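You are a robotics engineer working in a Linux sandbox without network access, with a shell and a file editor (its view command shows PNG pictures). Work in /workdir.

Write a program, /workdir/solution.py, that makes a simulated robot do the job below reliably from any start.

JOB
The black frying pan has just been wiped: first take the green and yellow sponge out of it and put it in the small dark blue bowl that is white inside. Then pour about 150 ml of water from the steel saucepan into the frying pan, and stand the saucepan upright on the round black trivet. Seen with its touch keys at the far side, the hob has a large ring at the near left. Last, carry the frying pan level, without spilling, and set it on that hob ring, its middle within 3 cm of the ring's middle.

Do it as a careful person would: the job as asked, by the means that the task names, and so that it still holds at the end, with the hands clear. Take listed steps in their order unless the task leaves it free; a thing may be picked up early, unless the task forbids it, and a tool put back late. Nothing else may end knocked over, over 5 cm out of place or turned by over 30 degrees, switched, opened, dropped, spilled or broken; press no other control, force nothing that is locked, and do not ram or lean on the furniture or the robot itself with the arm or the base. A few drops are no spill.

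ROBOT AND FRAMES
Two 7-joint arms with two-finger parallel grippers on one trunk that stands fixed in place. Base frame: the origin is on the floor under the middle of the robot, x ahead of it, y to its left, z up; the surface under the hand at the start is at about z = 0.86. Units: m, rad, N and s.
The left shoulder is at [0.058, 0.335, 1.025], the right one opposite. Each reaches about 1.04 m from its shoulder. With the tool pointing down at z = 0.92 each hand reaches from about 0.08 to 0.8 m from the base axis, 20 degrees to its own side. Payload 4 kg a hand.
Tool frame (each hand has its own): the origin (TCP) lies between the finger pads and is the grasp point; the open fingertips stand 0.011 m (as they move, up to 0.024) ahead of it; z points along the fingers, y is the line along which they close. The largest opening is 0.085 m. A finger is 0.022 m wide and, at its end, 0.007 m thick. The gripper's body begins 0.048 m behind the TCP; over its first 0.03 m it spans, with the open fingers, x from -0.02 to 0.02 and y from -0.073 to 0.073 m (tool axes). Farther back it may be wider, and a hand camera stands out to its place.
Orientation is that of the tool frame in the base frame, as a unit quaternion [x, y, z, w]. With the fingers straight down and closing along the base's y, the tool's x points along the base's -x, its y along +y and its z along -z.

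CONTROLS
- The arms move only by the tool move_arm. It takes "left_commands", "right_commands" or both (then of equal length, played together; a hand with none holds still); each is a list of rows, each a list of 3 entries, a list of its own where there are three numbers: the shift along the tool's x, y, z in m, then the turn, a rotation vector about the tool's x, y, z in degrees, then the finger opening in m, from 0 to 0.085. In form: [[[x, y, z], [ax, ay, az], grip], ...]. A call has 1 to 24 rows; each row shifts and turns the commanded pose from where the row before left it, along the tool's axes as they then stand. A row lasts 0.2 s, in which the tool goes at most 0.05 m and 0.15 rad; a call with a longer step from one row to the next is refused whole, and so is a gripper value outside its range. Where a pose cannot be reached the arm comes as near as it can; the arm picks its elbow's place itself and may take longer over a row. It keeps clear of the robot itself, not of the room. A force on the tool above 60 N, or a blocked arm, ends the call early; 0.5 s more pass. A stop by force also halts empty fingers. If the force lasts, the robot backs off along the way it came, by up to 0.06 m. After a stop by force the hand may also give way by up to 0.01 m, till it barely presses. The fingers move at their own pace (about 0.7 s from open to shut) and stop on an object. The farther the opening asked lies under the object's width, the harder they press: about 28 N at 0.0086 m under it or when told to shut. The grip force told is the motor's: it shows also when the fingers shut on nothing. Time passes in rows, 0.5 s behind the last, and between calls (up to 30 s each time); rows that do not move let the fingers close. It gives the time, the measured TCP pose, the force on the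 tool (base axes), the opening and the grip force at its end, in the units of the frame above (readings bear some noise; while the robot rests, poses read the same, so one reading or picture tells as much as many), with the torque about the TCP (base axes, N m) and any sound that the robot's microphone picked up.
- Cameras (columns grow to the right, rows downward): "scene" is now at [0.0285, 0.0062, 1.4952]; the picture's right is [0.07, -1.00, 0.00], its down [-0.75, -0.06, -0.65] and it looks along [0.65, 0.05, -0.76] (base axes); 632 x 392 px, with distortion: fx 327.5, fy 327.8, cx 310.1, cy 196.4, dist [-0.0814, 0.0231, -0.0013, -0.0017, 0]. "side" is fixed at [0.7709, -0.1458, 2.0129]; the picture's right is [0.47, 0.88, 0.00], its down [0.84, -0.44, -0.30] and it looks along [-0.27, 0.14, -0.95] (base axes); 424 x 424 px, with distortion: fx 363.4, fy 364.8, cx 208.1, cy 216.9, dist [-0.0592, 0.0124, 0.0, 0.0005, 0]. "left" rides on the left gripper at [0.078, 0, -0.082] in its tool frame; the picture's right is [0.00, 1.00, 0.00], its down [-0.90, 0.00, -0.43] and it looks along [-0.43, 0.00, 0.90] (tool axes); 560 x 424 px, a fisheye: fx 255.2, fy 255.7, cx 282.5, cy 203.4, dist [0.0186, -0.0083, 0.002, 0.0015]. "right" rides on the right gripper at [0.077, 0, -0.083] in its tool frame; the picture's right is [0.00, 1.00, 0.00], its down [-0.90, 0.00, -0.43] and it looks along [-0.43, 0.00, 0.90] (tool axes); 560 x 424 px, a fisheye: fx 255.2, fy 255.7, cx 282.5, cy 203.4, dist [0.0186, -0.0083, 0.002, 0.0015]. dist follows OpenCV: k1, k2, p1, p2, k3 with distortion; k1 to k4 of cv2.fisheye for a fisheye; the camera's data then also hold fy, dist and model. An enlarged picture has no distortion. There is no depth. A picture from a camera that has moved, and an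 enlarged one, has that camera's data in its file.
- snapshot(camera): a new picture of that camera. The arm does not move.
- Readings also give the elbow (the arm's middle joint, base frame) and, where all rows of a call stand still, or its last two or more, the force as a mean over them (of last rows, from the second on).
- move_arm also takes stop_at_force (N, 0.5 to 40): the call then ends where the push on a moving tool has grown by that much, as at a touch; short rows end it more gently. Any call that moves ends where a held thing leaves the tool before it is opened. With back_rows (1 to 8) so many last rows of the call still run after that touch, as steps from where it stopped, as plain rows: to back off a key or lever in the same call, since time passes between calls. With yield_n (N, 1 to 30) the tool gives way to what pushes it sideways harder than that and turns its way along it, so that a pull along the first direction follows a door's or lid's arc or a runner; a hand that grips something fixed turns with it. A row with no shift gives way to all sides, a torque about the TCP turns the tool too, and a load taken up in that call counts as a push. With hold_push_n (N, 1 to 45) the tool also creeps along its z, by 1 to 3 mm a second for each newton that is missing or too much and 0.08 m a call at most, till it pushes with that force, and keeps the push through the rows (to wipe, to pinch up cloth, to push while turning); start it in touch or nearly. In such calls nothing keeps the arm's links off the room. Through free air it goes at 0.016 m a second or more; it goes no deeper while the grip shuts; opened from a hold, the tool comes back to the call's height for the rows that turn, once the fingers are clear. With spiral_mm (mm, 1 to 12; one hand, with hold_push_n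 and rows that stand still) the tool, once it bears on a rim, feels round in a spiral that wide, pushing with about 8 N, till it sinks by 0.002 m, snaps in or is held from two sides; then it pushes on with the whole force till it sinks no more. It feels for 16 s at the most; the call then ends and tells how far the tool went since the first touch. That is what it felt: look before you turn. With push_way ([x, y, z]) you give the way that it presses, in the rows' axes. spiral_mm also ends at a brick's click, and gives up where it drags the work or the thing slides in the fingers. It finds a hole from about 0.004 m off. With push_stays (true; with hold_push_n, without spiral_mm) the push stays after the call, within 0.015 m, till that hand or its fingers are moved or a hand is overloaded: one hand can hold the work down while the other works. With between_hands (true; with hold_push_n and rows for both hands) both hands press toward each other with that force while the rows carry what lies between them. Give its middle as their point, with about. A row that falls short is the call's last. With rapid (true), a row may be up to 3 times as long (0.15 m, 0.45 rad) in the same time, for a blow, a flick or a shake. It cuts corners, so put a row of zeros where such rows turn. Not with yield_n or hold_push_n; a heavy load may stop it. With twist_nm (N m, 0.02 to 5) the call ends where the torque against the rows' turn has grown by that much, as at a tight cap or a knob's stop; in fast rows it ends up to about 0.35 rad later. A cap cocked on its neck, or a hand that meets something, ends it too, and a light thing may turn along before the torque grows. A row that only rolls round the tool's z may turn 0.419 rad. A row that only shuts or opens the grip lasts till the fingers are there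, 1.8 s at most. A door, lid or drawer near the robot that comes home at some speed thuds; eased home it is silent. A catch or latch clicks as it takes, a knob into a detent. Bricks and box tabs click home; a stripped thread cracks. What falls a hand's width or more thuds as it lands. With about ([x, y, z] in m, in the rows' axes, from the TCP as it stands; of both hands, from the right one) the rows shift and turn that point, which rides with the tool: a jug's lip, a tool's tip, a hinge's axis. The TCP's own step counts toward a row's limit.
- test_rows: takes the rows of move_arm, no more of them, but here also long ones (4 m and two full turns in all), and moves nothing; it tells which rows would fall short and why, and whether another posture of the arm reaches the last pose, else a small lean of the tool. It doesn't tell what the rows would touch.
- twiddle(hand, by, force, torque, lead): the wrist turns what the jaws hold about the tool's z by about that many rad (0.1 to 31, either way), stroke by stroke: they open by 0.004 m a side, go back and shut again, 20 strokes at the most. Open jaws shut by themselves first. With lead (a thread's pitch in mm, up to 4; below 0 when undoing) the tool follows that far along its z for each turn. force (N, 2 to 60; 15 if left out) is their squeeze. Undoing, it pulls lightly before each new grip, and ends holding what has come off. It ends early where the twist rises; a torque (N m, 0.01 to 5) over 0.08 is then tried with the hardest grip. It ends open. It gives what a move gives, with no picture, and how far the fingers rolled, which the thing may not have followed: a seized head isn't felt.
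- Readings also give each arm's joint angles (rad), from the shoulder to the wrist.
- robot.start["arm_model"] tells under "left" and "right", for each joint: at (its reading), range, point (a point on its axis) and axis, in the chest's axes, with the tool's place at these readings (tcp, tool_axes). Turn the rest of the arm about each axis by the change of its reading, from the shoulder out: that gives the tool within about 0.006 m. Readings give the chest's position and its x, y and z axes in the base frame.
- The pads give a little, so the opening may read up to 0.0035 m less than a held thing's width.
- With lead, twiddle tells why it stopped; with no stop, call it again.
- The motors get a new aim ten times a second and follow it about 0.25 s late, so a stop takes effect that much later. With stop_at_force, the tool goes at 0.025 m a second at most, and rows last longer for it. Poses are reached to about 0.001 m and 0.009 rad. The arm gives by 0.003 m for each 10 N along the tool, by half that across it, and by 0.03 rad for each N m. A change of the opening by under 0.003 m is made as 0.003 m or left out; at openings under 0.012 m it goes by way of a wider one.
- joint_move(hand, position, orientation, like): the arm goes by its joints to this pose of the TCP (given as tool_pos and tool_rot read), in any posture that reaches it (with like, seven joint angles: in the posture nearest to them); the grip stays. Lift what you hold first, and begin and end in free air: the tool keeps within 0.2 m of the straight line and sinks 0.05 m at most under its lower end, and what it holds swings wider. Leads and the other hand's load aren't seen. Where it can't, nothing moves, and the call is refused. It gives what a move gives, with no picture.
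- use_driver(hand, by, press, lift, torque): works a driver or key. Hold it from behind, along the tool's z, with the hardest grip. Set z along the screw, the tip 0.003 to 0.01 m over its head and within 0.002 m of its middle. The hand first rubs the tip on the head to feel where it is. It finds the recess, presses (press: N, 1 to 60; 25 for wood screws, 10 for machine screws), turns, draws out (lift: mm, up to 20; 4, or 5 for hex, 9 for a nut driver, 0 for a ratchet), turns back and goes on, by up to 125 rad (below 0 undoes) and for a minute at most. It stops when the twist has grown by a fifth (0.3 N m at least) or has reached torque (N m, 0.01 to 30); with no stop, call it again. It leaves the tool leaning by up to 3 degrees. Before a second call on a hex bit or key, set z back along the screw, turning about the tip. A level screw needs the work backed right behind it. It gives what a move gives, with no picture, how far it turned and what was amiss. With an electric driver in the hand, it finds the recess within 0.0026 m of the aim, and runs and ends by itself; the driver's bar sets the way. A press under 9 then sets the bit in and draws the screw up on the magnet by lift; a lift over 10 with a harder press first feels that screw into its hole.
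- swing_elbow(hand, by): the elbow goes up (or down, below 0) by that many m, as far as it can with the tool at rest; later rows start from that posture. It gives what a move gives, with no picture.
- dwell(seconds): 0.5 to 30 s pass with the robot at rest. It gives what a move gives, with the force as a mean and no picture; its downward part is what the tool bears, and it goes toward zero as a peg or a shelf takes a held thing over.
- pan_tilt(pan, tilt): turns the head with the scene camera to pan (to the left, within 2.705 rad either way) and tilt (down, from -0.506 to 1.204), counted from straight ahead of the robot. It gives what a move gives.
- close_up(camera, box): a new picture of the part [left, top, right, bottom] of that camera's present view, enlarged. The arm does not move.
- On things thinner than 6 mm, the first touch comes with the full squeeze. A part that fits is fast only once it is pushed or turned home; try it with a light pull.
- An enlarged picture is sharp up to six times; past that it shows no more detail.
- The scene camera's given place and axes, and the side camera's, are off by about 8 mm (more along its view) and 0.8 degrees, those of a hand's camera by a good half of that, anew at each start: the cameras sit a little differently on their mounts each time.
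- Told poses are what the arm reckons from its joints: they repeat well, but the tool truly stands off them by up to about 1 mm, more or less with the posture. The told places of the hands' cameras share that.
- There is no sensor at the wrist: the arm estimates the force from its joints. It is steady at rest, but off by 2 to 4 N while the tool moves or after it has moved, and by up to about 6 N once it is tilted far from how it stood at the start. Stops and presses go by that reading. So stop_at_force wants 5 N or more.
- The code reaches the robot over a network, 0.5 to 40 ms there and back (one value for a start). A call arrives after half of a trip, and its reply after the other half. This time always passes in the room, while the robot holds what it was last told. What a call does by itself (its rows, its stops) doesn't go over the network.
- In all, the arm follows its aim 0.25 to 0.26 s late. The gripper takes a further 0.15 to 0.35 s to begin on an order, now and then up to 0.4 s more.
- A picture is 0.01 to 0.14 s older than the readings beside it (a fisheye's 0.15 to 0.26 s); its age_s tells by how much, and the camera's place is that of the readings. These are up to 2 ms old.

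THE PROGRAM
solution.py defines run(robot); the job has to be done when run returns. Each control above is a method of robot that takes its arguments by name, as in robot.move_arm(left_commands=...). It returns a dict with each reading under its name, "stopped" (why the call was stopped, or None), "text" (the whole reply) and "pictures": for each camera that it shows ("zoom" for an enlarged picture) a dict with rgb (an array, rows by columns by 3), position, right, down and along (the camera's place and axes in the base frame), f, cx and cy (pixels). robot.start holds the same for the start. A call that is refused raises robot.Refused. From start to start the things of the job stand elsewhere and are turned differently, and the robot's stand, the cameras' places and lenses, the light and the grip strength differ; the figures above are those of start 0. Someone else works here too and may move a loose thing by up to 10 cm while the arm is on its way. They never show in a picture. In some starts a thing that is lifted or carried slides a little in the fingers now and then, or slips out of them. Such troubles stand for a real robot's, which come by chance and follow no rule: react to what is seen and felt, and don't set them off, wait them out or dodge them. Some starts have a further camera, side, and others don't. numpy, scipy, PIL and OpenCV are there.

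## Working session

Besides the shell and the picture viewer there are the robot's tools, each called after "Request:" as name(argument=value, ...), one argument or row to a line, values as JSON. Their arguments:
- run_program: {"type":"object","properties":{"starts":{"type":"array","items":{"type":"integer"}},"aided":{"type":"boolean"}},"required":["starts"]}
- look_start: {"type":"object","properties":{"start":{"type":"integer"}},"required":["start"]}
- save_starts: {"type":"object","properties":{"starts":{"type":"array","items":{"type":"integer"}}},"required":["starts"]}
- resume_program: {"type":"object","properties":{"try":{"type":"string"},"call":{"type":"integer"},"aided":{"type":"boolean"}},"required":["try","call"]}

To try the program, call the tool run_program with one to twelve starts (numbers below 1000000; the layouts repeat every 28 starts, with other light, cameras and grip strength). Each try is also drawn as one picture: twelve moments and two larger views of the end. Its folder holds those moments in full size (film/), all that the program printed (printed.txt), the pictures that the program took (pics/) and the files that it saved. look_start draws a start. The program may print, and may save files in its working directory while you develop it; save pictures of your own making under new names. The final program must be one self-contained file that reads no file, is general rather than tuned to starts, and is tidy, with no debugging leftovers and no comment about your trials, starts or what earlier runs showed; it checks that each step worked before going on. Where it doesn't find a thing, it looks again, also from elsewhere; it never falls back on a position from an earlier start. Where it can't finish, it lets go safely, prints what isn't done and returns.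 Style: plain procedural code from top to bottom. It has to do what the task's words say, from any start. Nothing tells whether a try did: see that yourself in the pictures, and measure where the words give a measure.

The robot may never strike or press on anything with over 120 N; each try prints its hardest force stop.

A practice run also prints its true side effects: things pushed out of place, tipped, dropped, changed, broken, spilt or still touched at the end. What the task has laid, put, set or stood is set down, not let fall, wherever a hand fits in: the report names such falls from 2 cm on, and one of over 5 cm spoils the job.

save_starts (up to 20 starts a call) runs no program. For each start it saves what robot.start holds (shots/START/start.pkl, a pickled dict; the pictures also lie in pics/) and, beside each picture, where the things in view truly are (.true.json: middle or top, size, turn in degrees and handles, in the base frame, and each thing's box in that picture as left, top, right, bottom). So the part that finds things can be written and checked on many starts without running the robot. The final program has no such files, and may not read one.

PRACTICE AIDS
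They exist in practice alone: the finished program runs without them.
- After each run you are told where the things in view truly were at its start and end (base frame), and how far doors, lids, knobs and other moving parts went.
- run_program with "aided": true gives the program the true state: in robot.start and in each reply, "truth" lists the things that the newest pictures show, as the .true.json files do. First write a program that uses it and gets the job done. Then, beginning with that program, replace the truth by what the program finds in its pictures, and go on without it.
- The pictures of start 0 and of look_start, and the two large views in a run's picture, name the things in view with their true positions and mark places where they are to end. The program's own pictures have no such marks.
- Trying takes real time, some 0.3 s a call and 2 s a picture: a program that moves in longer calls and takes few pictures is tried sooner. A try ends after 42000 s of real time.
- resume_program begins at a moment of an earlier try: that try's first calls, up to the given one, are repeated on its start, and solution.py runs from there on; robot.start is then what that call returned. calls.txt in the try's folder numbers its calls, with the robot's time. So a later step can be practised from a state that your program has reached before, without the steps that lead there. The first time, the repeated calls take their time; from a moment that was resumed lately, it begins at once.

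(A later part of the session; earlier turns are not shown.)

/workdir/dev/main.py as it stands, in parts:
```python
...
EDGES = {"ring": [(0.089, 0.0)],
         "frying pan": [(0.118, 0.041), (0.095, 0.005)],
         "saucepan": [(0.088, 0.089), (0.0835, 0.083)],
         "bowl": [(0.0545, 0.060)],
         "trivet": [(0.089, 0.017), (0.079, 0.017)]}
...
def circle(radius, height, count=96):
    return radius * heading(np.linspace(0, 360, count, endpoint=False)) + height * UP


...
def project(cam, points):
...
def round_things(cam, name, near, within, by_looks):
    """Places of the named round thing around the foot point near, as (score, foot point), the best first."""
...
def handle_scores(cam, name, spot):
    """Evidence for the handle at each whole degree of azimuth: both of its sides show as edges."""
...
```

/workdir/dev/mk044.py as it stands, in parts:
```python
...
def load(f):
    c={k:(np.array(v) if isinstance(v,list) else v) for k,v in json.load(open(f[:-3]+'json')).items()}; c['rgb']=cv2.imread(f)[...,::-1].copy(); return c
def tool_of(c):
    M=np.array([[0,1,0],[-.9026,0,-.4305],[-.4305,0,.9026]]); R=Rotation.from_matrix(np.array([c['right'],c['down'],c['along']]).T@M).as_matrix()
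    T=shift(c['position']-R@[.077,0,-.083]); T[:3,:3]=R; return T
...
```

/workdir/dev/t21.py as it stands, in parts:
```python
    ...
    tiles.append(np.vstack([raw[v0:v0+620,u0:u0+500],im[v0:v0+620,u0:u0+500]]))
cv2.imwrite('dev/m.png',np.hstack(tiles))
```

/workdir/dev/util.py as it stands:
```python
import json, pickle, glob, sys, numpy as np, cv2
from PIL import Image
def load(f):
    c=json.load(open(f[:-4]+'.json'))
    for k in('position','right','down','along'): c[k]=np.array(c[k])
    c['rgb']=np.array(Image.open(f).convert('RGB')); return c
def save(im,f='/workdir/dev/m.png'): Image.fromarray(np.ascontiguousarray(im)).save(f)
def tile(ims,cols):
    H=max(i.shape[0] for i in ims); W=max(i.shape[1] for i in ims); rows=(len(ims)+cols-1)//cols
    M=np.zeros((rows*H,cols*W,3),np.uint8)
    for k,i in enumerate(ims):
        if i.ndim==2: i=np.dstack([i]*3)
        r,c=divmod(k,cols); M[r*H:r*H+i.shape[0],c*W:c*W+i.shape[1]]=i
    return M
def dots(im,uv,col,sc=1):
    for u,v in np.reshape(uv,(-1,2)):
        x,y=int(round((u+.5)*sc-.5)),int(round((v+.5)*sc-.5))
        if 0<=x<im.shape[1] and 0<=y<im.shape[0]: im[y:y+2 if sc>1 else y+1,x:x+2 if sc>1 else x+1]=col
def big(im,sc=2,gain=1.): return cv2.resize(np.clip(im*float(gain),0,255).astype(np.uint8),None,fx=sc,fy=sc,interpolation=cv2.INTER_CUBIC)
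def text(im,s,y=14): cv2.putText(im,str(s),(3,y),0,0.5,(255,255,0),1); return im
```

Request:
run_program(
  starts=[174,175,176,177,178,179,180,181,182,184,185,186],
  aided=false,
)

```text
start 174: the program ran to its end; ended at 367 s after 180 calls; force stops 0; side effects: none; picture: runs/050_start174/film.png
truly, at the start (base frame, m): sponge middle [0.596, 0.074, 0.886]; navy flowered bowl middle [0.982, -0.171, 0.89], turned 135.0 degrees; saucepan middle [0.59, -0.303, 0.909], turned -90.0 degrees; frying pan middle [0.621, 0.145, 0.903], turned 70.0 degrees; trivet top [0.374, -0.263, 0.878], turned 78.0 degrees; hob back right ring top [0.398, 0.37, 0.866], turned 90.0 degrees; trivet middle [0.374, -0.263, 0.869], turned 78.0 degrees
truly, at the end (base frame, m): sponge middle [0.991, -0.168, 0.913]; navy flowered bowl middle [0.982, -0.171, 0.89], turned 135.0 degrees; saucepan middle [0.447, -0.298, 0.927], turned -25.0 degrees; frying pan middle [0.419, 0.446, 0.903], turned 85.0 degrees; trivet top [0.374, -0.263, 0.878], turned 78.0 degrees; hob back right ring top [0.398, 0.37, 0.866], turned 90.0 degrees; meat pie middle [0.447, -0.692, 0.881], turned 90.0 degrees; pastry brush middle [0.28, -0.617, 0.869], turned 90.0 degrees; flour bag middle [0.527, -0.921, 0.946], turned 134.0 degrees; meat pie middle [0.448, -0.472, 0.881], turned 90.0 degrees; dough ball middle [0.488, -1.033, 0.884]
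truly, parts that move: hob power key slides from 0 (shut) to 2 (open) mm: -0 at the start, -0 to -0 on the way, -0 at the end; hob minus key slides from 0 (shut) to 2 (open) mm: -0 at the start, -0 to -0 on the way, -0 at the end; hob plus key slides from 0 (shut) to 2 (open) mm: -0 at the start, -0 to -0 on the way, -0 at the end; hob one zone key slides from 0 (shut) to 2 (open) mm: -0 at the start, -0 to -0 on the way, -0 at the end; hob two zone key slides from 0 (shut) to 2 (open) mm: -0 at the start, -0 to -0 on the way, -0 at the end; hob three zone key slides from 0 (shut) to 2 (open) mm: -0 at the start, -0 to -0 on the way, -0 at the end; hob four zone key slides from 0 (shut) to 2 (open) mm: -0 at the start, -0 to -0 on the way, -0 at the end
While pouring the water: the saucepan has slid too far in the fingers.
Poured 149 ml.
The job is done.

start 175: the program ran to its end; ended at 311 s after 152 calls; force stops 0; side effects: none; picture: runs/050_start175/film.png
truly, at the start (base frame, m): sponge middle [0.646, 0.025, 0.886]; navy flowered bowl middle [0.963, -0.33, 0.89], turned 71.0 degrees; saucepan middle [0.64, -0.353, 0.909], turned -90.0 degrees; frying pan middle [0.671, 0.095, 0.903], turned 70.0 degrees; trivet top [0.423, -0.274, 0.878], turned 8.0 degrees; hob back right ring top [0.448, 0.32, 0.866], turned 90.0 degrees; trivet middle [0.423, -0.274, 0.869], turned 8.0 degrees; hob minus key middle [0.814, 0.082, 0.866], slid to -0.0 (shut 0.0, open 0.002); hob plus key middle [0.814, 0.122, 0.866], slid to -0.0 (shut 0.0, open 0.002); hob power key middle [0.814, 0.042, 0.866], slid to -0.0 (shut 0.0, open 0.002)
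truly, at the end (base frame, m): sponge middle [0.974, -0.329, 0.914]; navy flowered bowl middle [0.963, -0.33, 0.89], turned 71.0 degrees; saucepan middle [0.498, -0.31, 0.927], turned -26.0 degrees; frying pan middle [0.472, 0.391, 0.903], turned 71.0 degrees; trivet top [0.423, -0.274, 0.878], turned 8.0 degrees; hob back right ring top [0.448, 0.32, 0.866], turned 90.0 degrees; pastry brush middle [0.33, -0.667, 0.869], turned 90.0 degrees; meat pie middle [0.497, -0.742, 0.881], turned 90.0 degrees; meat pie middle [0.498, -0.522, 0.881], turned 90.0 degrees; flour bag middle [0.577, -0.971, 0.946], turned 134.0 degrees
truly, parts that move: hob minus key slides from 0 (shut) to 2 (open) mm: -0 at the start, -0 to -0 on the way, -0 at the end; hob plus key slides from 0 (shut) to 2 (open) mm: -0 at the start, -0 to -0 on the way, -0 at the end; hob power key slides from 0 (shut) to 2 (open) mm: -0 at the start, -0 to -0 on the way, -0 at the end; hob one zone key slides from 0 (shut) to 2 (open) mm: -0 at the start, -0 to -0 on the way, -0 at the end; hob two zone key slides from 0 (shut) to 2 (open) mm: -0 at the start, -0 to -0 on the way, -0 at the end; hob three zone key slides from 0 (shut) to 2 (open) mm: -0 at the start, -0 to -0 on the way, -0 at the end; hob four zone key slides from 0 (shut) to 2 (open) mm: -0 at the start, -0 to -0 on the way, -0 at the end
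Poured 160 ml.
The job is done.

start 176: the program ran to its end; ended at 299 s after 143 calls; force stops 0; side effects: none; picture: runs/050_start176/film.png
truly, at the start (base frame, m): sponge middle [0.546, -0.025, 0.886]; navy flowered bowl middle [0.931, -0.039, 0.89], turned -8.0 degrees; saucepan middle [0.54, -0.403, 0.909], turned -90.0 degrees; frying pan middle [0.571, 0.045, 0.903], turned 70.0 degrees; trivet top [0.265, -0.284, 0.878], turned -174.0 degrees; hob back right ring top [0.348, 0.27, 0.866], turned 90.0 degrees; trivet middle [0.265, -0.284, 0.869], turned -174.0 degrees; meat pie middle [0.398, -0.572, 0.881], turned 90.0 degrees; hob power key middle [0.714, -0.008, 0.866], slid to -0.0 (shut 0.0, open 0.002)
truly, at the end (base frame, m): sponge middle [0.944, -0.034, 0.915]; navy flowered bowl middle [0.931, -0.039, 0.89], turned -8.0 degrees; saucepan middle [0.349, -0.316, 0.927], turned -24.0 degrees; frying pan middle [0.372, 0.336, 0.903], turned 72.0 degrees; trivet top [0.265, -0.284, 0.878], turned -174.0 degrees; hob back right ring top [0.348, 0.27, 0.866], turned 90.0 degrees; meat pie middle [0.397, -0.792, 0.881], turned 90.0 degrees; pastry brush middle [0.23, -0.717, 0.869], turned 90.0 degrees; meat pie middle [0.398, -0.572, 0.881], turned 90.0 degrees; flour bag middle [0.477, -1.021, 0.946], turned 134.0 degrees
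truly, parts that move: hob power key slides from 0 (shut) to 2 (open) mm: -0 at the start, -0 to -0 on the way, -0 at the end; hob minus key slides from 0 (shut) to 2 (open) mm: -0 at the start, -0 to -0 on the way, -0 at the end; hob plus key slides from 0 (shut) to 2 (open) mm: -0 at the start, -0 to -0 on the way, -0 at the end; hob one zone key slides from 0 (shut) to 2 (open) mm: -0 at the start, -0 to -0 on the way, -0 at the end; hob two zone key slides from 0 (shut) to 2 (open) mm: -0 at the start, -0 to -0 on the way, -0 at the end; hob three zone key slides from 0 (shut) to 2 (open) mm: -0 at the start, -0 to -0 on the way, -0 at the end; hob four zone key slides from 0 (shut) to 2 (open) mm: -0 at the start, -0 to -0 on the way, -0 at the end
Poured 147 ml.
The job is done.

start 177: the program ran to its end; ended at 311 s after 154 calls; force stops 0; side effects: none; picture: runs/050_start177/film.png
truly, at the start (base frame, m): sponge middle [0.596, 0.024, 0.886]; navy flowered bowl middle [0.915, -0.185, 0.89], turned -113.0 degrees; saucepan middle [0.59, -0.353, 0.909], turned -90.0 degrees; frying pan middle [0.621, 0.095, 0.903], turned 70.0 degrees; trivet top [0.317, -0.241, 0.878], turned 167.0 degrees; hob back right ring top [0.398, 0.32, 0.866], turned 90.0 degrees; trivet middle [0.317, -0.241, 0.869], turned 167.0 degrees; meat pie middle [0.448, -0.522, 0.881], turned 90.0 degrees
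truly, at the end (base frame, m): sponge middle [0.929, -0.183, 0.915]; navy flowered bowl middle [0.915, -0.185, 0.89], turned -113.0 degrees; saucepan middle [0.392, -0.28, 0.927], turned -27.0 degrees; frying pan middle [0.421, 0.388, 0.903], turned 63.0 degrees; trivet top [0.317, -0.241, 0.878], turned 167.0 degrees; hob back right ring top [0.398, 0.32, 0.866], turned 90.0 degrees; meat pie middle [0.447, -0.742, 0.881], turned 90.0 degrees; pastry brush middle [0.28, -0.667, 0.869], turned 90.0 degrees; meat pie middle [0.448, -0.522, 0.881], turned 90.0 degrees; flour bag middle [0.527, -0.971, 0.946], turned 134.0 degrees
truly, parts that move: hob power key slides from 0 (shut) to 2 (open) mm: -0 at the start, -0 to -0 on the way, -0 at the end; hob minus key slides from 0 (shut) to 2 (open) mm: -0 at the start, -0 to -0 on the way, -0 at the end; hob one zone key slides from 0 (shut) to 2 (open) mm: -0 at the start, -0 to -0 on the way, -0 at the end; hob two zone key slides from 0 (shut) to 2 (open) mm: -0 at the start, -0 to -0 on the way, -0 at the end; hob three zone key slides from 0 (shut) to 2 (open) mm: -0 at the start, -0 to -0 on the way, -0 at the end; hob four zone key slides from 0 (shut) to 2 (open) mm: -0 at the start, -0 to -0 on the way, -0 at the end; hob plus key slides from 0 (shut) to 2 (open) mm: -0 at the start, -0 to -0 on the way, -0 at the end
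Poured 161 ml.
The job is done.

start 178: the program ran to its end; ended at 336 s after 168 calls; force stops 0; side effects: none; picture: runs/050_start178/film.png
truly, at the start (base frame, m): sponge middle [0.646, 0.025, 0.886]; navy flowered bowl middle [0.959, -0.259, 0.89], turned 19.0 degrees; saucepan middle [0.727, -0.349, 0.909], turned 83.0 degrees; frying pan middle [0.671, 0.095, 0.903], turned 70.0 degrees; trivet top [0.392, -0.259, 0.878], turned 77.0 degrees; hob back right ring top [0.448, 0.32, 0.866], turned 90.0 degrees; trivet middle [0.392, -0.259, 0.869], turned 77.0 degrees; meat pie middle [0.498, -0.522, 0.881], turned 90.0 degrees
truly, at the end (base frame, m): sponge middle [0.97, -0.258, 0.914]; navy flowered bowl middle [0.959, -0.259, 0.89], turned 19.0 degrees; saucepan middle [0.454, -0.289, 0.927], turned -27.0 degrees; frying pan middle [0.473, 0.386, 0.903], turned 70.0 degrees; trivet top [0.392, -0.259, 0.878], turned 77.0 degrees; hob back right ring top [0.448, 0.32, 0.866], turned 90.0 degrees; pastry brush middle [0.33, -0.667, 0.869], turned 90.0 degrees; meat pie middle [0.497, -0.742, 0.881], turned 90.0 degrees; meat pie middle [0.498, -0.522, 0.881], turned 90.0 degrees; flour bag middle [0.577, -0.971, 0.946], turned 134.0 degrees
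truly, parts that move: hob power key slides from 0 (shut) to 2 (open) mm: -0 at the start, -0 to -0 on the way, -0 at the end; hob minus key slides from 0 (shut) to 2 (open) mm: -0 at the start, -0 to -0 on the way, -0 at the end; hob plus key slides from 0 (shut) to 2 (open) mm: -0 at the start, -0 to -0 on the way, -0 at the end; hob one zone key slides from 0 (shut) to 2 (open) mm: -0 at the start, -0 to -0 on the way, -0 at the end; hob two zone key slides from 0 (shut) to 2 (open) mm: -0 at the start, -0 to -0 on the way, -0 at the end; hob three zone key slides from 0 (shut) to 2 (open) mm: -0 at the start, -0 to -0 on the way, -0 at the end; hob four zone key slides from 0 (shut) to 2 (open) mm: -0 at the start, -0 to -0 on the way, -0 at the end
Poured 165 ml.
The job is done.

start 179: the program ran to its end; ended at 302 s after 150 calls; force stops 0; side effects: none; picture: runs/050_start179/film.png
truly, at the start (base frame, m): sponge middle [0.596, 0.025, 0.886]; navy flowered bowl middle [0.923, -0.379, 0.89], turned -20.0 degrees; saucepan middle [0.59, -0.353, 0.909], turned -90.0 degrees; frying pan middle [0.621, 0.095, 0.903], turned 70.0 degrees; trivet top [0.363, -0.302, 0.878], turned 175.0 degrees; hob back right ring top [0.398, 0.32, 0.866], turned 90.0 degrees; trivet middle [0.363, -0.302, 0.869], turned 175.0 degrees; meat pie middle [0.448, -0.522, 0.881], turned 90.0 degrees
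truly, at the end (base frame, m): sponge middle [0.938, -0.379, 0.915]; navy flowered bowl middle [0.923, -0.379, 0.89], turned -20.0 degrees; saucepan middle [0.444, -0.33, 0.927], turned -23.0 degrees; frying pan middle [0.425, 0.395, 0.903], turned 72.0 degrees; trivet top [0.363, -0.302, 0.878], turned 175.0 degrees; hob back right ring top [0.398, 0.32, 0.866], turned 90.0 degrees; meat pie middle [0.447, -0.742, 0.881], turned 90.0 degrees; pastry brush middle [0.28, -0.667, 0.869], turned 90.0 degrees; meat pie middle [0.448, -0.522, 0.881], turned 90.0 degrees; flour bag middle [0.527, -0.971, 0.946], turned 134.0 degrees
truly, parts that move: hob three zone key slides from 0 (shut) to 2 (open) mm: -0 at the start, -0 to -0 on the way, -0 at the end; hob power key slides from 0 (shut) to 2 (open) mm: -0 at the start, -0 to -0 on the way, -0 at the end; hob minus key slides from 0 (shut) to 2 (open) mm: -0 at the start, -0 to -0 on the way, -0 at the end; hob plus key slides from 0 (shut) to 2 (open) mm: -0 at the start, -0 to -0 on the way, -0 at the end; hob one zone key slides from 0 (shut) to 2 (open) mm: -0 at the start, -0 to -0 on the way, -0 at the end; hob two zone key slides from 0 (shut) to 2 (open) mm: -0 at the start, -0 to -0 on the way, -0 at the end; hob four zone key slides from 0 (shut) to 2 (open) mm: -0 at the start, -0 to -0 on the way, -0 at the end
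Poured 148 ml.
The job is done.

start 180: the program ran to its end; ended at 306 s after 147 calls; force stops 0; side effects: none; picture: runs/050_start180/film.png
truly, at the start (base frame, m): sponge middle [0.546, 0.025, 0.886]; navy flowered bowl middle [0.838, -0.31, 0.89], turned 108.0 degrees; saucepan middle [0.54, -0.353, 0.909], turned -90.0 degrees; frying pan middle [0.571, 0.095, 0.903], turned 70.0 degrees; trivet top [0.251, -0.328, 0.878], turned 87.0 degrees; hob back right ring top [0.348, 0.32, 0.866], turned 90.0 degrees; trivet middle [0.251, -0.328, 0.869], turned 87.0 degrees
truly, at the end (base frame, m): sponge middle [0.851, -0.31, 0.915]; navy flowered bowl middle [0.838, -0.31, 0.89], turned 108.0 degrees; saucepan middle [0.327, -0.353, 0.927], turned -23.0 degrees; frying pan middle [0.372, 0.39, 0.903], turned 63.0 degrees; trivet top [0.251, -0.328, 0.878], turned 87.0 degrees; hob back right ring top [0.348, 0.32, 0.866], turned 90.0 degrees; meat pie middle [0.397, -0.742, 0.881], turned 90.0 degrees; pastry brush middle [0.23, -0.667, 0.869], turned 90.0 degrees; flour bag middle [0.477, -0.971, 0.946], turned 134.0 degrees; meat pie middle [0.398, -0.522, 0.881], turned 90.0 degrees; glass bowl middle [0.65, -0.85, 0.887], turned 90.0 degrees
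truly, parts that move: hob power key slides from 0 (shut) to 2 (open) mm: -0 at the start, -0 to -0 on the way, -0 at the end; hob minus key slides from 0 (shut) to 2 (open) mm: -0 at the start, -0 to -0 on the way, -0 at the end; hob plus key slides from 0 (shut) to 2 (open) mm: -0 at the start, -0 to -0 on the way, -0 at the end; hob one zone key slides from 0 (shut) to 2 (open) mm: -0 at the start, -0 to -0 on the way, -0 at the end; hob two zone key slides from 0 (shut) to 2 (open) mm: -0 at the start, -0 to -0 on the way, -0 at the end; hob three zone key slides from 0 (shut) to 2 (open) mm: -0 at the start, -0 to -0 on the way, -0 at the end; hob four zone key slides from 0 (shut) to 2 (open) mm: -0 at the start, -0 to -0 on the way, -0 at the end
Poured 155 ml.
The job is done.

start 181: the program ran to its end; ended at 316 s after 153 calls; force stops 0; side effects: none; picture: runs/050_start181/film.png
truly, at the start (base frame, m): sponge middle [0.596, 0.025, 0.886]; navy flowered bowl middle [0.881, -0.2, 0.89], turned -109.0 degrees; saucepan middle [0.59, -0.353, 0.909], turned -90.0 degrees; frying pan middle [0.621, 0.095, 0.903], turned 70.0 degrees; trivet top [0.334, -0.251, 0.878], turned 104.0 degrees; hob back right ring top [0.398, 0.32, 0.866], turned 90.0 degrees; trivet middle [0.334, -0.251, 0.869], turned 104.0 degrees
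truly, at the end (base frame, m): sponge middle [0.891, -0.199, 0.914]; navy flowered bowl middle [0.881, -0.2, 0.89], turned -109.0 degrees; saucepan middle [0.411, -0.286, 0.927], turned -25.0 degrees; frying pan middle [0.418, 0.381, 0.903], turned 71.0 degrees; trivet top [0.334, -0.251, 0.878], turned 104.0 degrees; hob back right ring top [0.398, 0.32, 0.866], turned 90.0 degrees; meat pie middle [0.447, -0.742, 0.881], turned 90.0 degrees; pastry brush middle [0.28, -0.667, 0.869], turned 90.0 degrees; meat pie middle [0.448, -0.522, 0.881], turned 90.0 degrees; flour bag middle [0.527, -0.971, 0.946], turned 134.0 degrees
truly, parts that move: hob power key slides from 0 (shut) to 2 (open) mm: -0 at the start, -0 to -0 on the way, -0 at the end; hob minus key slides from 0 (shut) to 2 (open) mm: -0 at the start, -0 to -0 on the way, -0 at the end; hob plus key slides from 0 (shut) to 2 (open) mm: -0 at the start, -0 to -0 on the way, -0 at the end; hob one zone key slides from 0 (shut) to 2 (open) mm: -0 at the start, -0 to -0 on the way, -0 at the end; hob two zone key slides from 0 (shut) to 2 (open) mm: -0 at the start, -0 to -0 on the way, -0 at the end; hob three zone key slides from 0 (shut) to 2 (open) mm: -0 at the start, -0 to -0 on the way, -0 at the end; hob four zone key slides from 0 (shut) to 2 (open) mm: -0 at the start, -0 to -0 on the way, -0 at the end
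Poured 157 ml.
The job is done.

start 182: the program ran to its end; ended at 463 s after 250 calls; force stops 0; side effects: none; picture: runs/050_start182/film.png
truly, at the start (base frame, m): sponge middle [0.546, 0.074, 0.886]; navy flowered bowl middle [0.958, -0.259, 0.89], turned 35.0 degrees; saucepan middle [0.54, -0.303, 0.909], turned -90.0 degrees; frying pan middle [0.571, 0.145, 0.903], turned 70.0 degrees; trivet top [0.286, -0.211, 0.878], turned 114.0 degrees; hob back right ring top [0.348, 0.37, 0.866], turned 90.0 degrees; trivet middle [0.286, -0.211, 0.869], turned 114.0 degrees; meat pie middle [0.398, -0.472, 0.881], turned 90.0 degrees; hob plus key middle [0.714, 0.172, 0.866], slid to -0.0 (shut 0.0, open 0.002); hob minus key middle [0.714, 0.132, 0.866], slid to -0.0 (shut 0.0, open 0.002); hob power key middle [0.714, 0.092, 0.866], slid to -0.0 (shut 0.0, open 0.002); hob one zone key middle [0.714, 0.232, 0.866], slid to -0.0 (shut 0.0, open 0.002); hob two zone key middle [0.714, 0.272, 0.866], slid to -0.0 (shut 0.0, open 0.002); hob three zone key middle [0.714, 0.312, 0.866], slid to -0.0 (shut 0.0, open 0.002); hob four zone key middle [0.714, 0.352, 0.866], slid to -0.0 (shut 0.0, open 0.002)
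truly, at the end (base frame, m): sponge middle [0.97, -0.257, 0.915]; navy flowered bowl middle [0.958, -0.259, 0.89], turned 35.0 degrees; saucepan middle [0.366, -0.246, 0.927], turned -24.0 degrees; frying pan middle [0.363, 0.442, 0.903], turned 80.0 degrees; trivet top [0.286, -0.211, 0.878], turned 114.0 degrees; hob back right ring top [0.348, 0.37, 0.866], turned 90.0 degrees; meat pie middle [0.397, -0.692, 0.881], turned 90.0 degrees; flour bag middle [0.477, -0.921, 0.946], turned 134.0 degrees; pastry brush middle [0.23, -0.617, 0.869], turned 90.0 degrees; meat pie middle [0.398, -0.472, 0.881], turned 90.0 degrees; glass bowl middle [0.65, -0.8, 0.887], turned 90.0 degrees; dough ball middle [0.438, -1.033, 0.884]
truly, parts that move: hob plus key slides from 0 (shut) to 2 (open) mm: -0 at the start, -0 to -0 on the way, -0 at the end; hob minus key slides from 0 (shut) to 2 (open) mm: -0 at the start, -0 to -0 on the way, -0 at the end; hob power key slides from 0 (shut) to 2 (open) mm: -0 at the start, -0 to -0 on the way, -0 at the end; hob one zone key slides from 0 (shut) to 2 (open) mm: -0 at the start, -0 to -0 on the way, -0 at the end; hob two zone key slides from 0 (shut) to 2 (open) mm: -0 at the start, -0 to -0 on the way, -0 at the end; hob three zone key slides from 0 (shut) to 2 (open) mm: -0 at the start, -0 to -0 on the way, -0 at the end; hob four zone key slides from 0 (shut) to 2 (open) mm: -0 at the start, -0 to -0 on the way, -0 at the end
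While pouring the water: the saucepan does not stay in one place.
While pouring the water: the saucepan does not stay in one place.
While pouring the water: the saucepan does not stay in one place.
Poured 156 ml.
The job is done.

start 184: the program ran to its end; ended at 365 s after 179 calls; force stops 0; side effects: none; picture: runs/050_start184/film.png
truly, at the start (base frame, m): sponge middle [0.596, 0.025, 0.886]; navy flowered bowl middle [0.901, -0.066, 0.89], turned -31.0 degrees; saucepan middle [0.649, -0.267, 0.909], turned 2.0 degrees; frying pan middle [0.621, 0.095, 0.903], turned 70.0 degrees; trivet top [0.327, -0.282, 0.878], turned 91.0 degrees; hob back right ring top [0.398, 0.32, 0.866], turned 90.0 degrees; trivet middle [0.327, -0.282, 0.869], turned 91.0 degrees; meat pie middle [0.448, -0.522, 0.881], turned 90.0 degrees
truly, at the end (base frame, m): sponge middle [0.913, -0.071, 0.915]; navy flowered bowl middle [0.901, -0.066, 0.89], turned -31.0 degrees; saucepan middle [0.398, -0.309, 0.927], turned -24.0 degrees; frying pan middle [0.416, 0.397, 0.903], turned 75.0 degrees; trivet top [0.327, -0.282, 0.878], turned 91.0 degrees; hob back right ring top [0.398, 0.32, 0.866], turned 90.0 degrees; meat pie middle [0.447, -0.742, 0.881], turned 90.0 degrees; pastry brush middle [0.28, -0.667, 0.869], turned 90.0 degrees; meat pie middle [0.448, -0.522, 0.881], turned 90.0 degrees; flour bag middle [0.527, -0.971, 0.946], turned 134.0 degrees
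truly, parts that move: hob minus key slides from 0 (shut) to 2 (open) mm: -0 at the start, -0 to -0 on the way, -0 at the end; hob plus key slides from 0 (shut) to 2 (open) mm: -0 at the start, -0 to -0 on the way, -0 at the end; hob one zone key slides from 0 (shut) to 2 (open) mm: -0 at the start, -0 to -0 on the way, -0 at the end; hob two zone key slides from 0 (shut) to 2 (open) mm: -0 at the start, -0 to -0 on the way, -0 at the end; hob power key slides from 0 (shut) to 2 (open) mm: -0 at the start, -0 to -0 on the way, -0 at the end; hob three zone key slides from 0 (shut) to 2 (open) mm: -0 at the start, -0 to -0 on the way, -0 at the end; hob four zone key slides from 0 (shut) to 2 (open) mm: -0 at the start, -0 to -0 on the way, -0 at the end
While pouring the water: the frying pan is not in the fingers.
Poured 162 ml.
The job is done.

start 185: the program ran to its end; ended at 314 s after 159 calls; force stops 0; side effects: none; picture: runs/050_start185/film.png
truly, at the start (base frame, m): sponge middle [0.596, 0.024, 0.886]; navy flowered bowl middle [0.944, -0.29, 0.89], turned -146.0 degrees; saucepan middle [0.59, -0.353, 0.909], turned -90.0 degrees; frying pan middle [0.621, 0.095, 0.903], turned 70.0 degrees; trivet top [0.314, -0.254, 0.878], turned 9.0 degrees; hob back right ring top [0.398, 0.32, 0.866], turned 90.0 degrees; trivet middle [0.314, -0.254, 0.869], turned 9.0 degrees; meat pie middle [0.448, -0.522, 0.881], turned 90.0 degrees
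truly, at the end (base frame, m): sponge middle [0.957, -0.289, 0.915]; navy flowered bowl middle [0.944, -0.29, 0.89], turned -146.0 degrees; saucepan middle [0.389, -0.293, 0.927], turned -26.0 degrees; frying pan middle [0.426, 0.397, 0.903], turned 79.0 degrees; trivet top [0.314, -0.254, 0.878], turned 9.0 degrees; hob back right ring top [0.398, 0.32, 0.866], turned 90.0 degrees; meat pie middle [0.447, -0.742, 0.881], turned 90.0 degrees; pastry brush middle [0.28, -0.667, 0.869], turned 90.0 degrees; meat pie middle [0.448, -0.522, 0.881], turned 90.0 degrees; flour bag middle [0.527, -0.971, 0.946], turned 134.0 degrees
truly, parts that move: hob power key slides from 0 (shut) to 2 (open) mm: -0 at the start, -0 to -0 on the way, -0 at the end; hob minus key slides from 0 (shut) to 2 (open) mm: -0 at the start, -0 to -0 on the way, -0 at the end; hob plus key slides from 0 (shut) to 2 (open) mm: -0 at the start, -0 to -0 on the way, -0 at the end; hob one zone key slides from 0 (shut) to 2 (open) mm: -0 at the start, -0 to -0 on the way, -0 at the end; hob two zone key slides from 0 (shut) to 2 (open) mm: -0 at the start, -0 to -0 on the way, -0 at the end; hob three zone key slides from 0 (shut) to 2 (open) mm: -0 at the start, -0 to -0 on the way, -0 at the end; hob four zone key slides from 0 (shut) to 2 (open) mm: -0 at the start, -0 to -0 on the way, -0 at the end
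Poured 156 ml.
The job is done.

start 186: the program ran to its end; ended at 344 s after 171 calls; force stops 0; side effects: none; picture: runs/050_start186/film.png
truly, at the start (base frame, m): sponge middle [0.546, 0.074, 0.886]; navy flowered bowl middle [0.933, -0.044, 0.89], turned 180.0 degrees; saucepan middle [0.735, -0.36, 0.909], turned 6.0 degrees; frying pan middle [0.571, 0.145, 0.903], turned 70.0 degrees; trivet top [0.295, -0.217, 0.878], turned 143.0 degrees; hob back right ring top [0.348, 0.37, 0.866], turned 90.0 degrees; trivet middle [0.295, -0.217, 0.869], turned 143.0 degrees; hob minus key middle [0.714, 0.132, 0.866], slid to -0.0 (shut 0.0, open 0.002); hob plus key middle [0.714, 0.172, 0.866], slid to -0.0 (shut 0.0, open 0.002); meat pie middle [0.398, -0.472, 0.881], turned 90.0 degrees; hob power key middle [0.714, 0.092, 0.866], slid to -0.0 (shut 0.0, open 0.002); hob one zone key middle [0.714, 0.232, 0.866], slid to -0.0 (shut 0.0, open 0.002); hob two zone key middle [0.714, 0.272, 0.866], slid to -0.0 (shut 0.0, open 0.002); hob three zone key middle [0.714, 0.312, 0.866], slid to -0.0 (shut 0.0, open 0.002); hob four zone key middle [0.714, 0.352, 0.866], slid to -0.0 (shut 0.0, open 0.002)
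truly, at the end (base frame, m): sponge middle [0.945, -0.049, 0.915]; navy flowered bowl middle [0.933, -0.044, 0.89], turned 180.0 degrees; saucepan middle [0.37, -0.252, 0.927], turned -24.0 degrees; frying pan middle [0.366, 0.441, 0.903], turned 77.0 degrees; trivet top [0.295, -0.217, 0.878], turned 143.0 degrees; hob back right ring top [0.348, 0.37, 0.866], turned 90.0 degrees; meat pie middle [0.397, -0.692, 0.881], turned 90.0 degrees; flour bag middle [0.477, -0.921, 0.946], turned 134.0 degrees; pastry brush middle [0.23, -0.617, 0.869], turned 90.0 degrees; meat pie middle [0.398, -0.472, 0.881], turned 90.0 degrees; glass bowl middle [0.65, -0.8, 0.887], turned 90.0 degrees; dough ball middle [0.438, -1.033, 0.884]
truly, parts that move: hob minus key slides from 0 (shut) to 2 (open) mm: -0 at the start, -0 to -0 on the way, -0 at the end; hob plus key slides from 0 (shut) to 2 (open) mm: -0 at the start, -0 to -0 on the way, -0 at the end; hob power key slides from 0 (shut) to 2 (open) mm: -0 at the start, -0 to -0 on the way, -0 at the end; hob one zone key slides from 0 (shut) to 2 (open) mm: -0 at the start, -0 to -0 on the way, -0 at the end; hob two zone key slides from 0 (shut) to 2 (open) mm: -0 at the start, -0 to -0 on the way, -0 at the end; hob three zone key slides from 0 (shut) to 2 (open) mm: -0 at the start, -0 to -0 on the way, -0 at the end; hob four zone key slides from 0 (shut) to 2 (open) mm: -0 at the start, -0 to -0 on the way, -0 at the end
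While pouring the water: the frying pan has slid too far in the fingers.
Poured 147 ml.
The job is done.
```

```bash
cd /workdir && ls runs/050_start182/pics | grep png | tr '\n' ' '; echo; sed -n 45,100p runs/050_start182/calls.txt | awk '{printf "%s:%s ",$1,$4}'; echo; cat dev/pics.py; sed -n 1,25p dev/mk044.py
```

```text
000_left.png 000_right.png 000_scene.png 000_side.png 006_scene.png 007_scene.png 009_scene.png 012_right.png 014_right.png 023_right.png 026_right.png 028_right.png 031_right.png 033_right.png 039_scene.png 041_scene.png 044_right.png 046_left.png 052_scene.png 055_left.png 057_left.png 061_left.png 065_left.png 069_left.png 073_right.png 075_right.png 078_right.png 081_right.png 084_right.png 086_right.png 090_right.png 092_right.png 103_scene.png 105_left.png 108_left.png 111_left.png 114_right.png 116_right.png 119_right.png 122_right.png 124_right.png 134_scene.png 136_left.png 138_left.png 142_left.png 144_right.png 146_right.png 149_right.png 152_right.png 155_right.png 157_right.png 160_right.png 162_right.png 173_scene.png 175_left.png 177_left.png 181_left.png 183_right.png 185_right.png 188_right.png 192_right.png 195_right.png 199_right.png 202_left.png 205_right.png 210_right.png 212_right.png 215_right.png 217_right.png 226_right.png 228_right.png 236_scene.png 239_right.png 242_right.png 245_right.png 249_right.png 250_scene.png 255_right.png 263_left.png 266_left.png 269_left.png 272_left.png 276_left.png 279_left.png 287_left.png 
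45:snapshot 46:move_arm 47:move_arm 48:snapshot 49:move_arm 50:dwell 51:snapshot 52:move_arm 53:dwell 54:snapshot 55:move_arm 56:joint_move 57:snapshot 58:move_arm 59:snapshot 60:move_arm 61:joint_move 62:snapshot 63:move_arm 64:snapshot 65:move_arm 66:joint_move 67:snapshot 68:move_arm 69:snapshot 70:move_arm 71:joint_move 72:snapshot 73:move_arm 74:snapshot 75:move_arm 76:move_arm 77:move_arm 78:move_arm 79:move_arm 80:joint_move 81:joint_move 82:pan_tilt 83:snapshot 84:joint_move 85:snapshot 86:move_arm 87:snapshot 88:move_arm 89:move_arm 90:snapshot 91:joint_move 92:snapshot 93:move_arm 94:snapshot 95:move_arm 96:joint_move 97:snapshot 98:joint_move 99:snapshot 100:joint_move 
import sys,pickle; sys.path.insert(0,'/workdir/dev')
from util import *
# pics.py cols scale run:i,j,k ...
ims=[]
for a in sys.argv[3:]:
    run,idx=a.split(':'); L=pickle.load(open(glob.glob(f'/workdir/runs/{run}/log.pkl')[0],'rb'))
    for i in map(int,idx.split(',')):
        rgb=L[i]['cam']['rgb']
        if rgb.ndim==1: rgb=cv2.imdecode(rgb,1)
        ims.append(text(big(rgb,float(sys.argv[2]),1.2),f'{run} #{i}'))
save(tile(ims,int(sys.argv[1])))
import sys,glob,json,pickle,numpy as np,cv2
sys.path.insert(0,'dev')
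from main import *
from multiprocessing import Pool
def load(f):
    c={k:(np.array(v) if isinstance(v,list) else v) for k,v in json.load(open(f[:-3]+'json')).items()}; c['rgb']=cv2.imread(f)[...,::-1].copy(); return c
def tool_of(c):
    M=np.array([[0,1,0],[-.9026,0,-.4305],[-.4305,0,.9026]]); R=Rotation.from_matrix(np.array([c['right'],c['down'],c['along']]).T@M).as_matrix()
    T=shift(c['position']-R@[.077,0,-.083]); T[:3,:3]=R; return T
def one(d):
    out=[]
    for f in sorted(glob.glob(d+'/pics/*right.png')):
        n=int(f.split('/')[-1][:3]); c=load(f); T=tool_of(c)
        if n<85 or abs(T[2,1])<.35 or T[2,3]<1.0: continue
        opts=[T@np.linalg.inv(pinch(.0845,.068,s,l,0.6)) for s in (1,-1) for l in (0,-12,12,-24,24)]
        g=min(opts,key=lambda g:np.linalg.norm(g[2,:3]-[.469,0,.883]))
        for _ in range(2): g=fit_held(c,T,'saucepan',g,.02)[0]
        pose,sc,ml=fit_held(c,T,'saucepan',g,.02); hold=np.linalg.solve(pose,T)
        out.append(dict(id='%s:%d'%(d[5:],len(out)),cam=c,tool=T,guess=g,ml=ml,score=sc,tilt=np.degrees(np.arccos(pose[2,2])),z=hold[2,3],true=None))
    return out
if __name__=='__main__':
    R=Pool(4).map(one,sorted(glob.glob('runs/%s_*'%sys.argv[1])))
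    for o in R: print(o[0]['id'],' | '.join('%.1f° z%.0f s%.2f %.0f'%(e['tilt'],1000*e['z'],e['score'],e['ml']) for e in o))
    pickle.dump(sum(R,[]),open('dev/ml%s.pkl'%sys.argv[1],'wb'))
```

```bash
cd /workdir && cat > dev/t30.py <<'E'
import sys; sys.path.insert(0,'dev')
from mk044 import *
true=np.array([0.54,-0.303+0.083,0.86])
ims=[]
for n in (73,75,78,81,84,86,90,92,114,116,119,122,124,144,146,149,152,155,157,160,162,183,185):
    c=load('runs/050_start182/pics/%03d_right.png'%n); T=tool_of(c)
    F=round_things(c,'saucepan',true,0.14,False)
    hs=handle_scores(c,'saucepan',F[0][1])
    print(n,np.round(T[:3,3],3),' | '.join('%.2f %s'%(s,np.round(1000*(p-true)[:2])) for s,p in F[:3]),'handle',hs.argmax(),round(hs.max(),2),round(hs[265:276].max(),2))
    if n in (73,75,78,81,183,185):
        im=cv2.resize(c['rgb'],None,fx=1.15,fy=1.15)
        for p,col in ((true,(0,255,0)),(F[0][1],(255,0,0))):
            for r,h in EDGES['saucepan']:
                for q in project(c,p+circle(r,h,60))*1.15: cv2.circle(im,tuple(int(v) for v in q),1,col,-1)
        cv2.putText(im,str(n),(5,20),0,.6,(255,255,0),1); ims.append(im)
cv2.imwrite('dev/m.png',np.vstack([np.hstack(ims[0::2]),np.hstack(ims[1::2])])[...,::-1])
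E
OMP_NUM_THREADS=1 python3 dev/t30.py
```

```text
73 [ 0.577 -0.283  1.059] 0.36 [-1.  2.] | 0.20 [38. 15.] | 0.16 [-57.  19.] handle 269 0.44 0.44
75 [ 0.586 -0.289  0.977] 0.44 [-25.  26.] | 0.38 [-20.  17.] | 0.32 [-8. 21.] handle 163 0.41 0.1
78 [ 0.567 -0.275  1.059] 0.40 [-1. -4.] | 0.32 [-126.   17.] | 0.27 [-5.  9.] handle 269 0.61 0.61
81 [ 0.586 -0.294  0.977] 0.45 [-22.  22.] | 0.38 [-9. 21.] | 0.28 [11. 19.] handle 162 0.34 0.18
84 [ 0.566 -0.268  1.059] 0.37 [-2. -3.] | 0.32 [-129.   21.] | 0.29 [-1.  6.] handle 269 0.58 0.58
86 [ 0.585 -0.294  0.977] 0.44 [-21.  21.] | 0.44 [-21.  22.] | 0.19 [24. 18.] handle 162 0.37 0.17
90 [ 0.566 -0.268  1.06 ] 0.36 [-2. -4.] | 0.29 [-2.  6.] | 0.29 [-126.   22.] handle 270 0.6 0.6
92 [ 0.584 -0.295  0.977] 0.44 [-20.  20.] | 0.44 [-20.  20.] | 0.18 [-87.  55.] handle 162 0.37 0.21
114 [ 0.577 -0.282  1.059] 0.29 [-6. 10.] | 0.28 [-118.   13.] | 0.23 [-64.  16.] handle 272 0.4 0.4
116 [ 0.582 -0.28   0.977] 0.30 [-22.  15.] | 0.28 [-28.  20.] | 0.27 [-1. 16.] handle 159 0.3 0.08
119 [ 0.567 -0.275  1.06 ] 0.33 [-125.   13.] | 0.28 [-9. 11.] | 0.25 [-67.  20.] handle 111 0.26 -0.09
122 [ 0.438 -0.127  1.059] 0.38 [-7. -6.] | 0.19 [14. 25.] | 0.18 [-98.  25.] handle 218 0.34 0.23
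124 [ 0.45  -0.232  1.059] 0.60 [ 4. -3.] | 0.26 [ 1. 23.] | 0.22 [-81.  38.] handle 271 0.54 0.54
144 [ 0.577 -0.282  1.059] 0.29 [-2.  6.] | 0.27 [-117.   14.] | 0.24 [-86.  10.] handle 270 0.37 0.37
146 [ 0.585 -0.284  0.977] 0.37 [-22.  18.] | 0.30 [-3. 20.] | 0.29 [-34.  35.] handle 160 0.34 0.12
149 [ 0.565 -0.272  1.059] 0.38 [-3. -2.] | 0.31 [-129.   18.] | 0.27 [-5. 10.] handle 269 0.6 0.6
152 [ 0.585 -0.294  0.977] 0.45 [-21.  21.] | 0.44 [-21.  21.] | 0.17 [-86.  57.] handle 162 0.36 0.16
155 [ 0.566 -0.269  1.06 ] 0.33 [-133.   20.] | 0.26 [-8. 11.] | 0.25 [-2. -6.] handle 110 0.32 -0.08
157 [ 0.586 -0.294  0.976] 0.45 [-22.  22.] | 0.36 [-2. 15.] | 0.34 [-18.  12.] handle 162 0.38 0.15
160 [ 0.566 -0.269  1.059] 0.36 [-2. -4.] | 0.29 [-123.   22.] | 0.28 [-1.  6.] handle 269 0.57 0.57
162 [ 0.585 -0.295  0.977] 0.46 [-22.  20.] | 0.45 [-21.  20.] | 0.19 [-85.  55.] handle 162 0.37 0.2
183 [ 0.575 -0.283  1.059] 0.31 [-8. 12.] | 0.28 [-120.   14.] | 0.24 [-64.  16.] handle 271 0.39 0.39
185 [ 0.58  -0.278  0.977] 0.28 [-1. 10.] | 0.26 [-28.  43.] | 0.25 [-45.  13.] handle 159 0.22 0.09
```

View /workdir/dev/m.png

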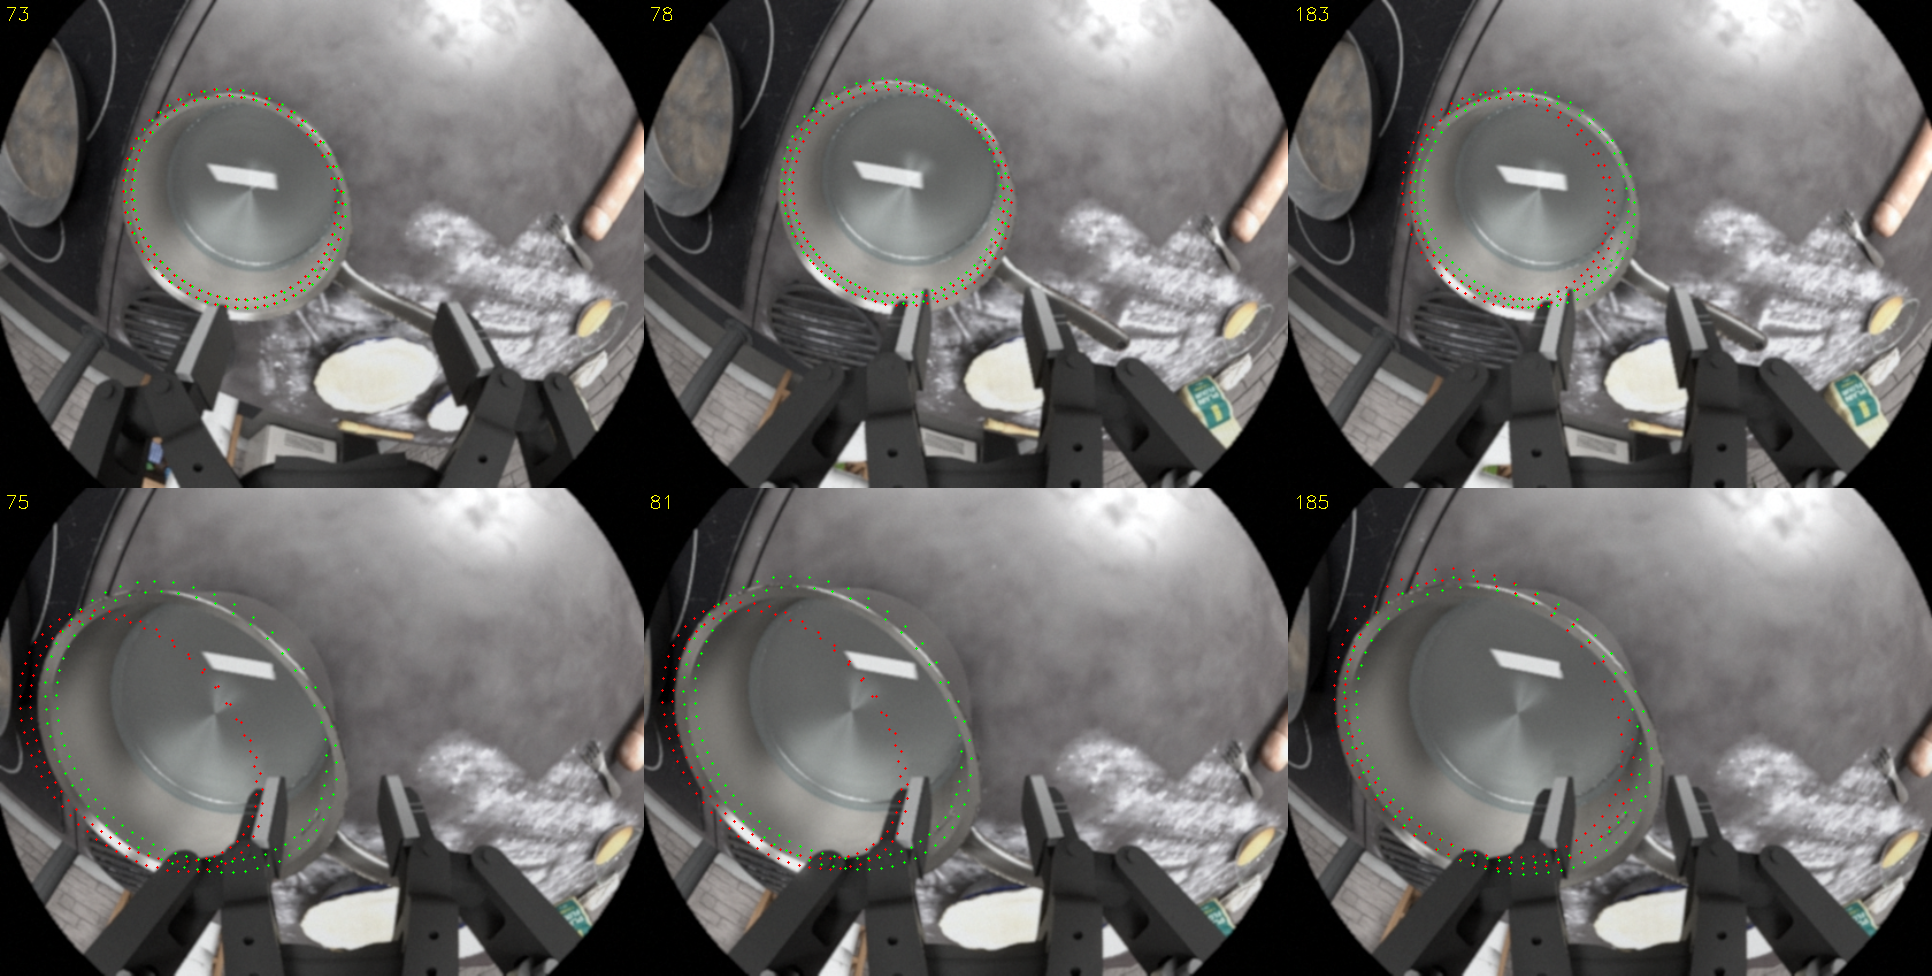

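```bash
cd /workdir && nproc && ls shots | tr '\n' ' ' && ls shots/0/pics 2>/dev/null | head -20 && python3 -c "
import json,glob
f=sorted(glob.glob('shots/*/pics/*scene.true.json'))[0]; print(f); d=json.load(open(f)); print(str(d)[:900])"; ls runs | cut -d_ -f1 | uniq -c | awk '{printf "%s:%s ",$2,$1}'; cat runs/050_start182/pics/075_right.json | head -c 700
```

```text
2
0 1 10 11 12 13 14 15 16 17 18 19 2 20 21 22 23 24 25 26 27 28 29 3 30 31 32 33 34 35 36 37 38 39 4 5 6 7 8 9 000_left.json
000_left.png
000_left.true.json
000_right.json
000_right.png
000_right.true.json
000_scene.json
000_scene.png
000_scene.true.json
000_side.json
000_side.png
000_side.true.json
shots/0/pics/000_scene.true.json
{'time_s': 0.0, 'things': [{'name': 'sponge', 'centre': [0.596, 0.074, 0.886], 'corners': [[0.566, 0.119, 0.873], [0.566, 0.03, 0.873], [0.626, 0.03, 0.873], [0.626, 0.119, 0.899]], 'top_z': 0.902, 'box': [275, 165, 315, 194]}, {'name': 'navy flowered bowl', 'centre': [0.939, 0.106, 0.89], 'size': [0.112, 0.109, 0.061], 'yaw': 13.0, 'tilt': 0, 'foot_top_z': [0.86, 0.921], 'box': [278, 84, 314, 114]}, {'name': 'saucepan', 'centre': [0.59, -0.303, 0.909], 'size': [0.344, 0.178, 0.097], 'yaw': -90.0, 'tilt': 0, 'foot_top_z': [0.86, 0.957], 'handles': [[0.59, -0.413, 0.945]], 'box': [378, 145, 528, 219]}, {'name': 'frying pan', 'centre': [0.621, 0.145, 0.903], 'size': [0.387, 0.238, 0.073], 'yaw': 70.0, 'tilt': 0, 'foot_top_z': [0.866, 0.939], 'handles': [[0.668, 0.272, 0.92]], 'box': [202, 134, 344, 213]}, {'name': 'trivet', 'top': [0.331, -0.236, 0.878], 'size': [0.122, 0.122], 'yaw': -46.
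003:1 004:1 005:1 006:1 007:1 008:1 009:1 010:1 011:1 012:1 013:6 014:2 015:2 016:2 017:1 018:10 019:12 020:12 021:12 022:12 023:5 024:6 025:1 026:8 027:12 028:1 029:1 030:1 031:6 032:12 033:8 034:6 035:6 036:2 037:3 038:1 039:1 040:1 041:1 042:1 043:12 044:12 045:5 046:12 047:1 048:1 049:1 050:12 {"position": [0.6506, -0.2468, 1.0596], "right": [0.5486, -0.836, -0.0056], "down": [-0.7521, -0.4964, 0.4336], "along": [-0.3652, -0.2338, -0.9011], "f": 255.2, "cx": 282.5, "cy": 203.4, "fy": 255.7, "dist": [0.0186, -0.0083, 0.002, 0.0015], "model": "fisheye", "age_s": 0.202}
```

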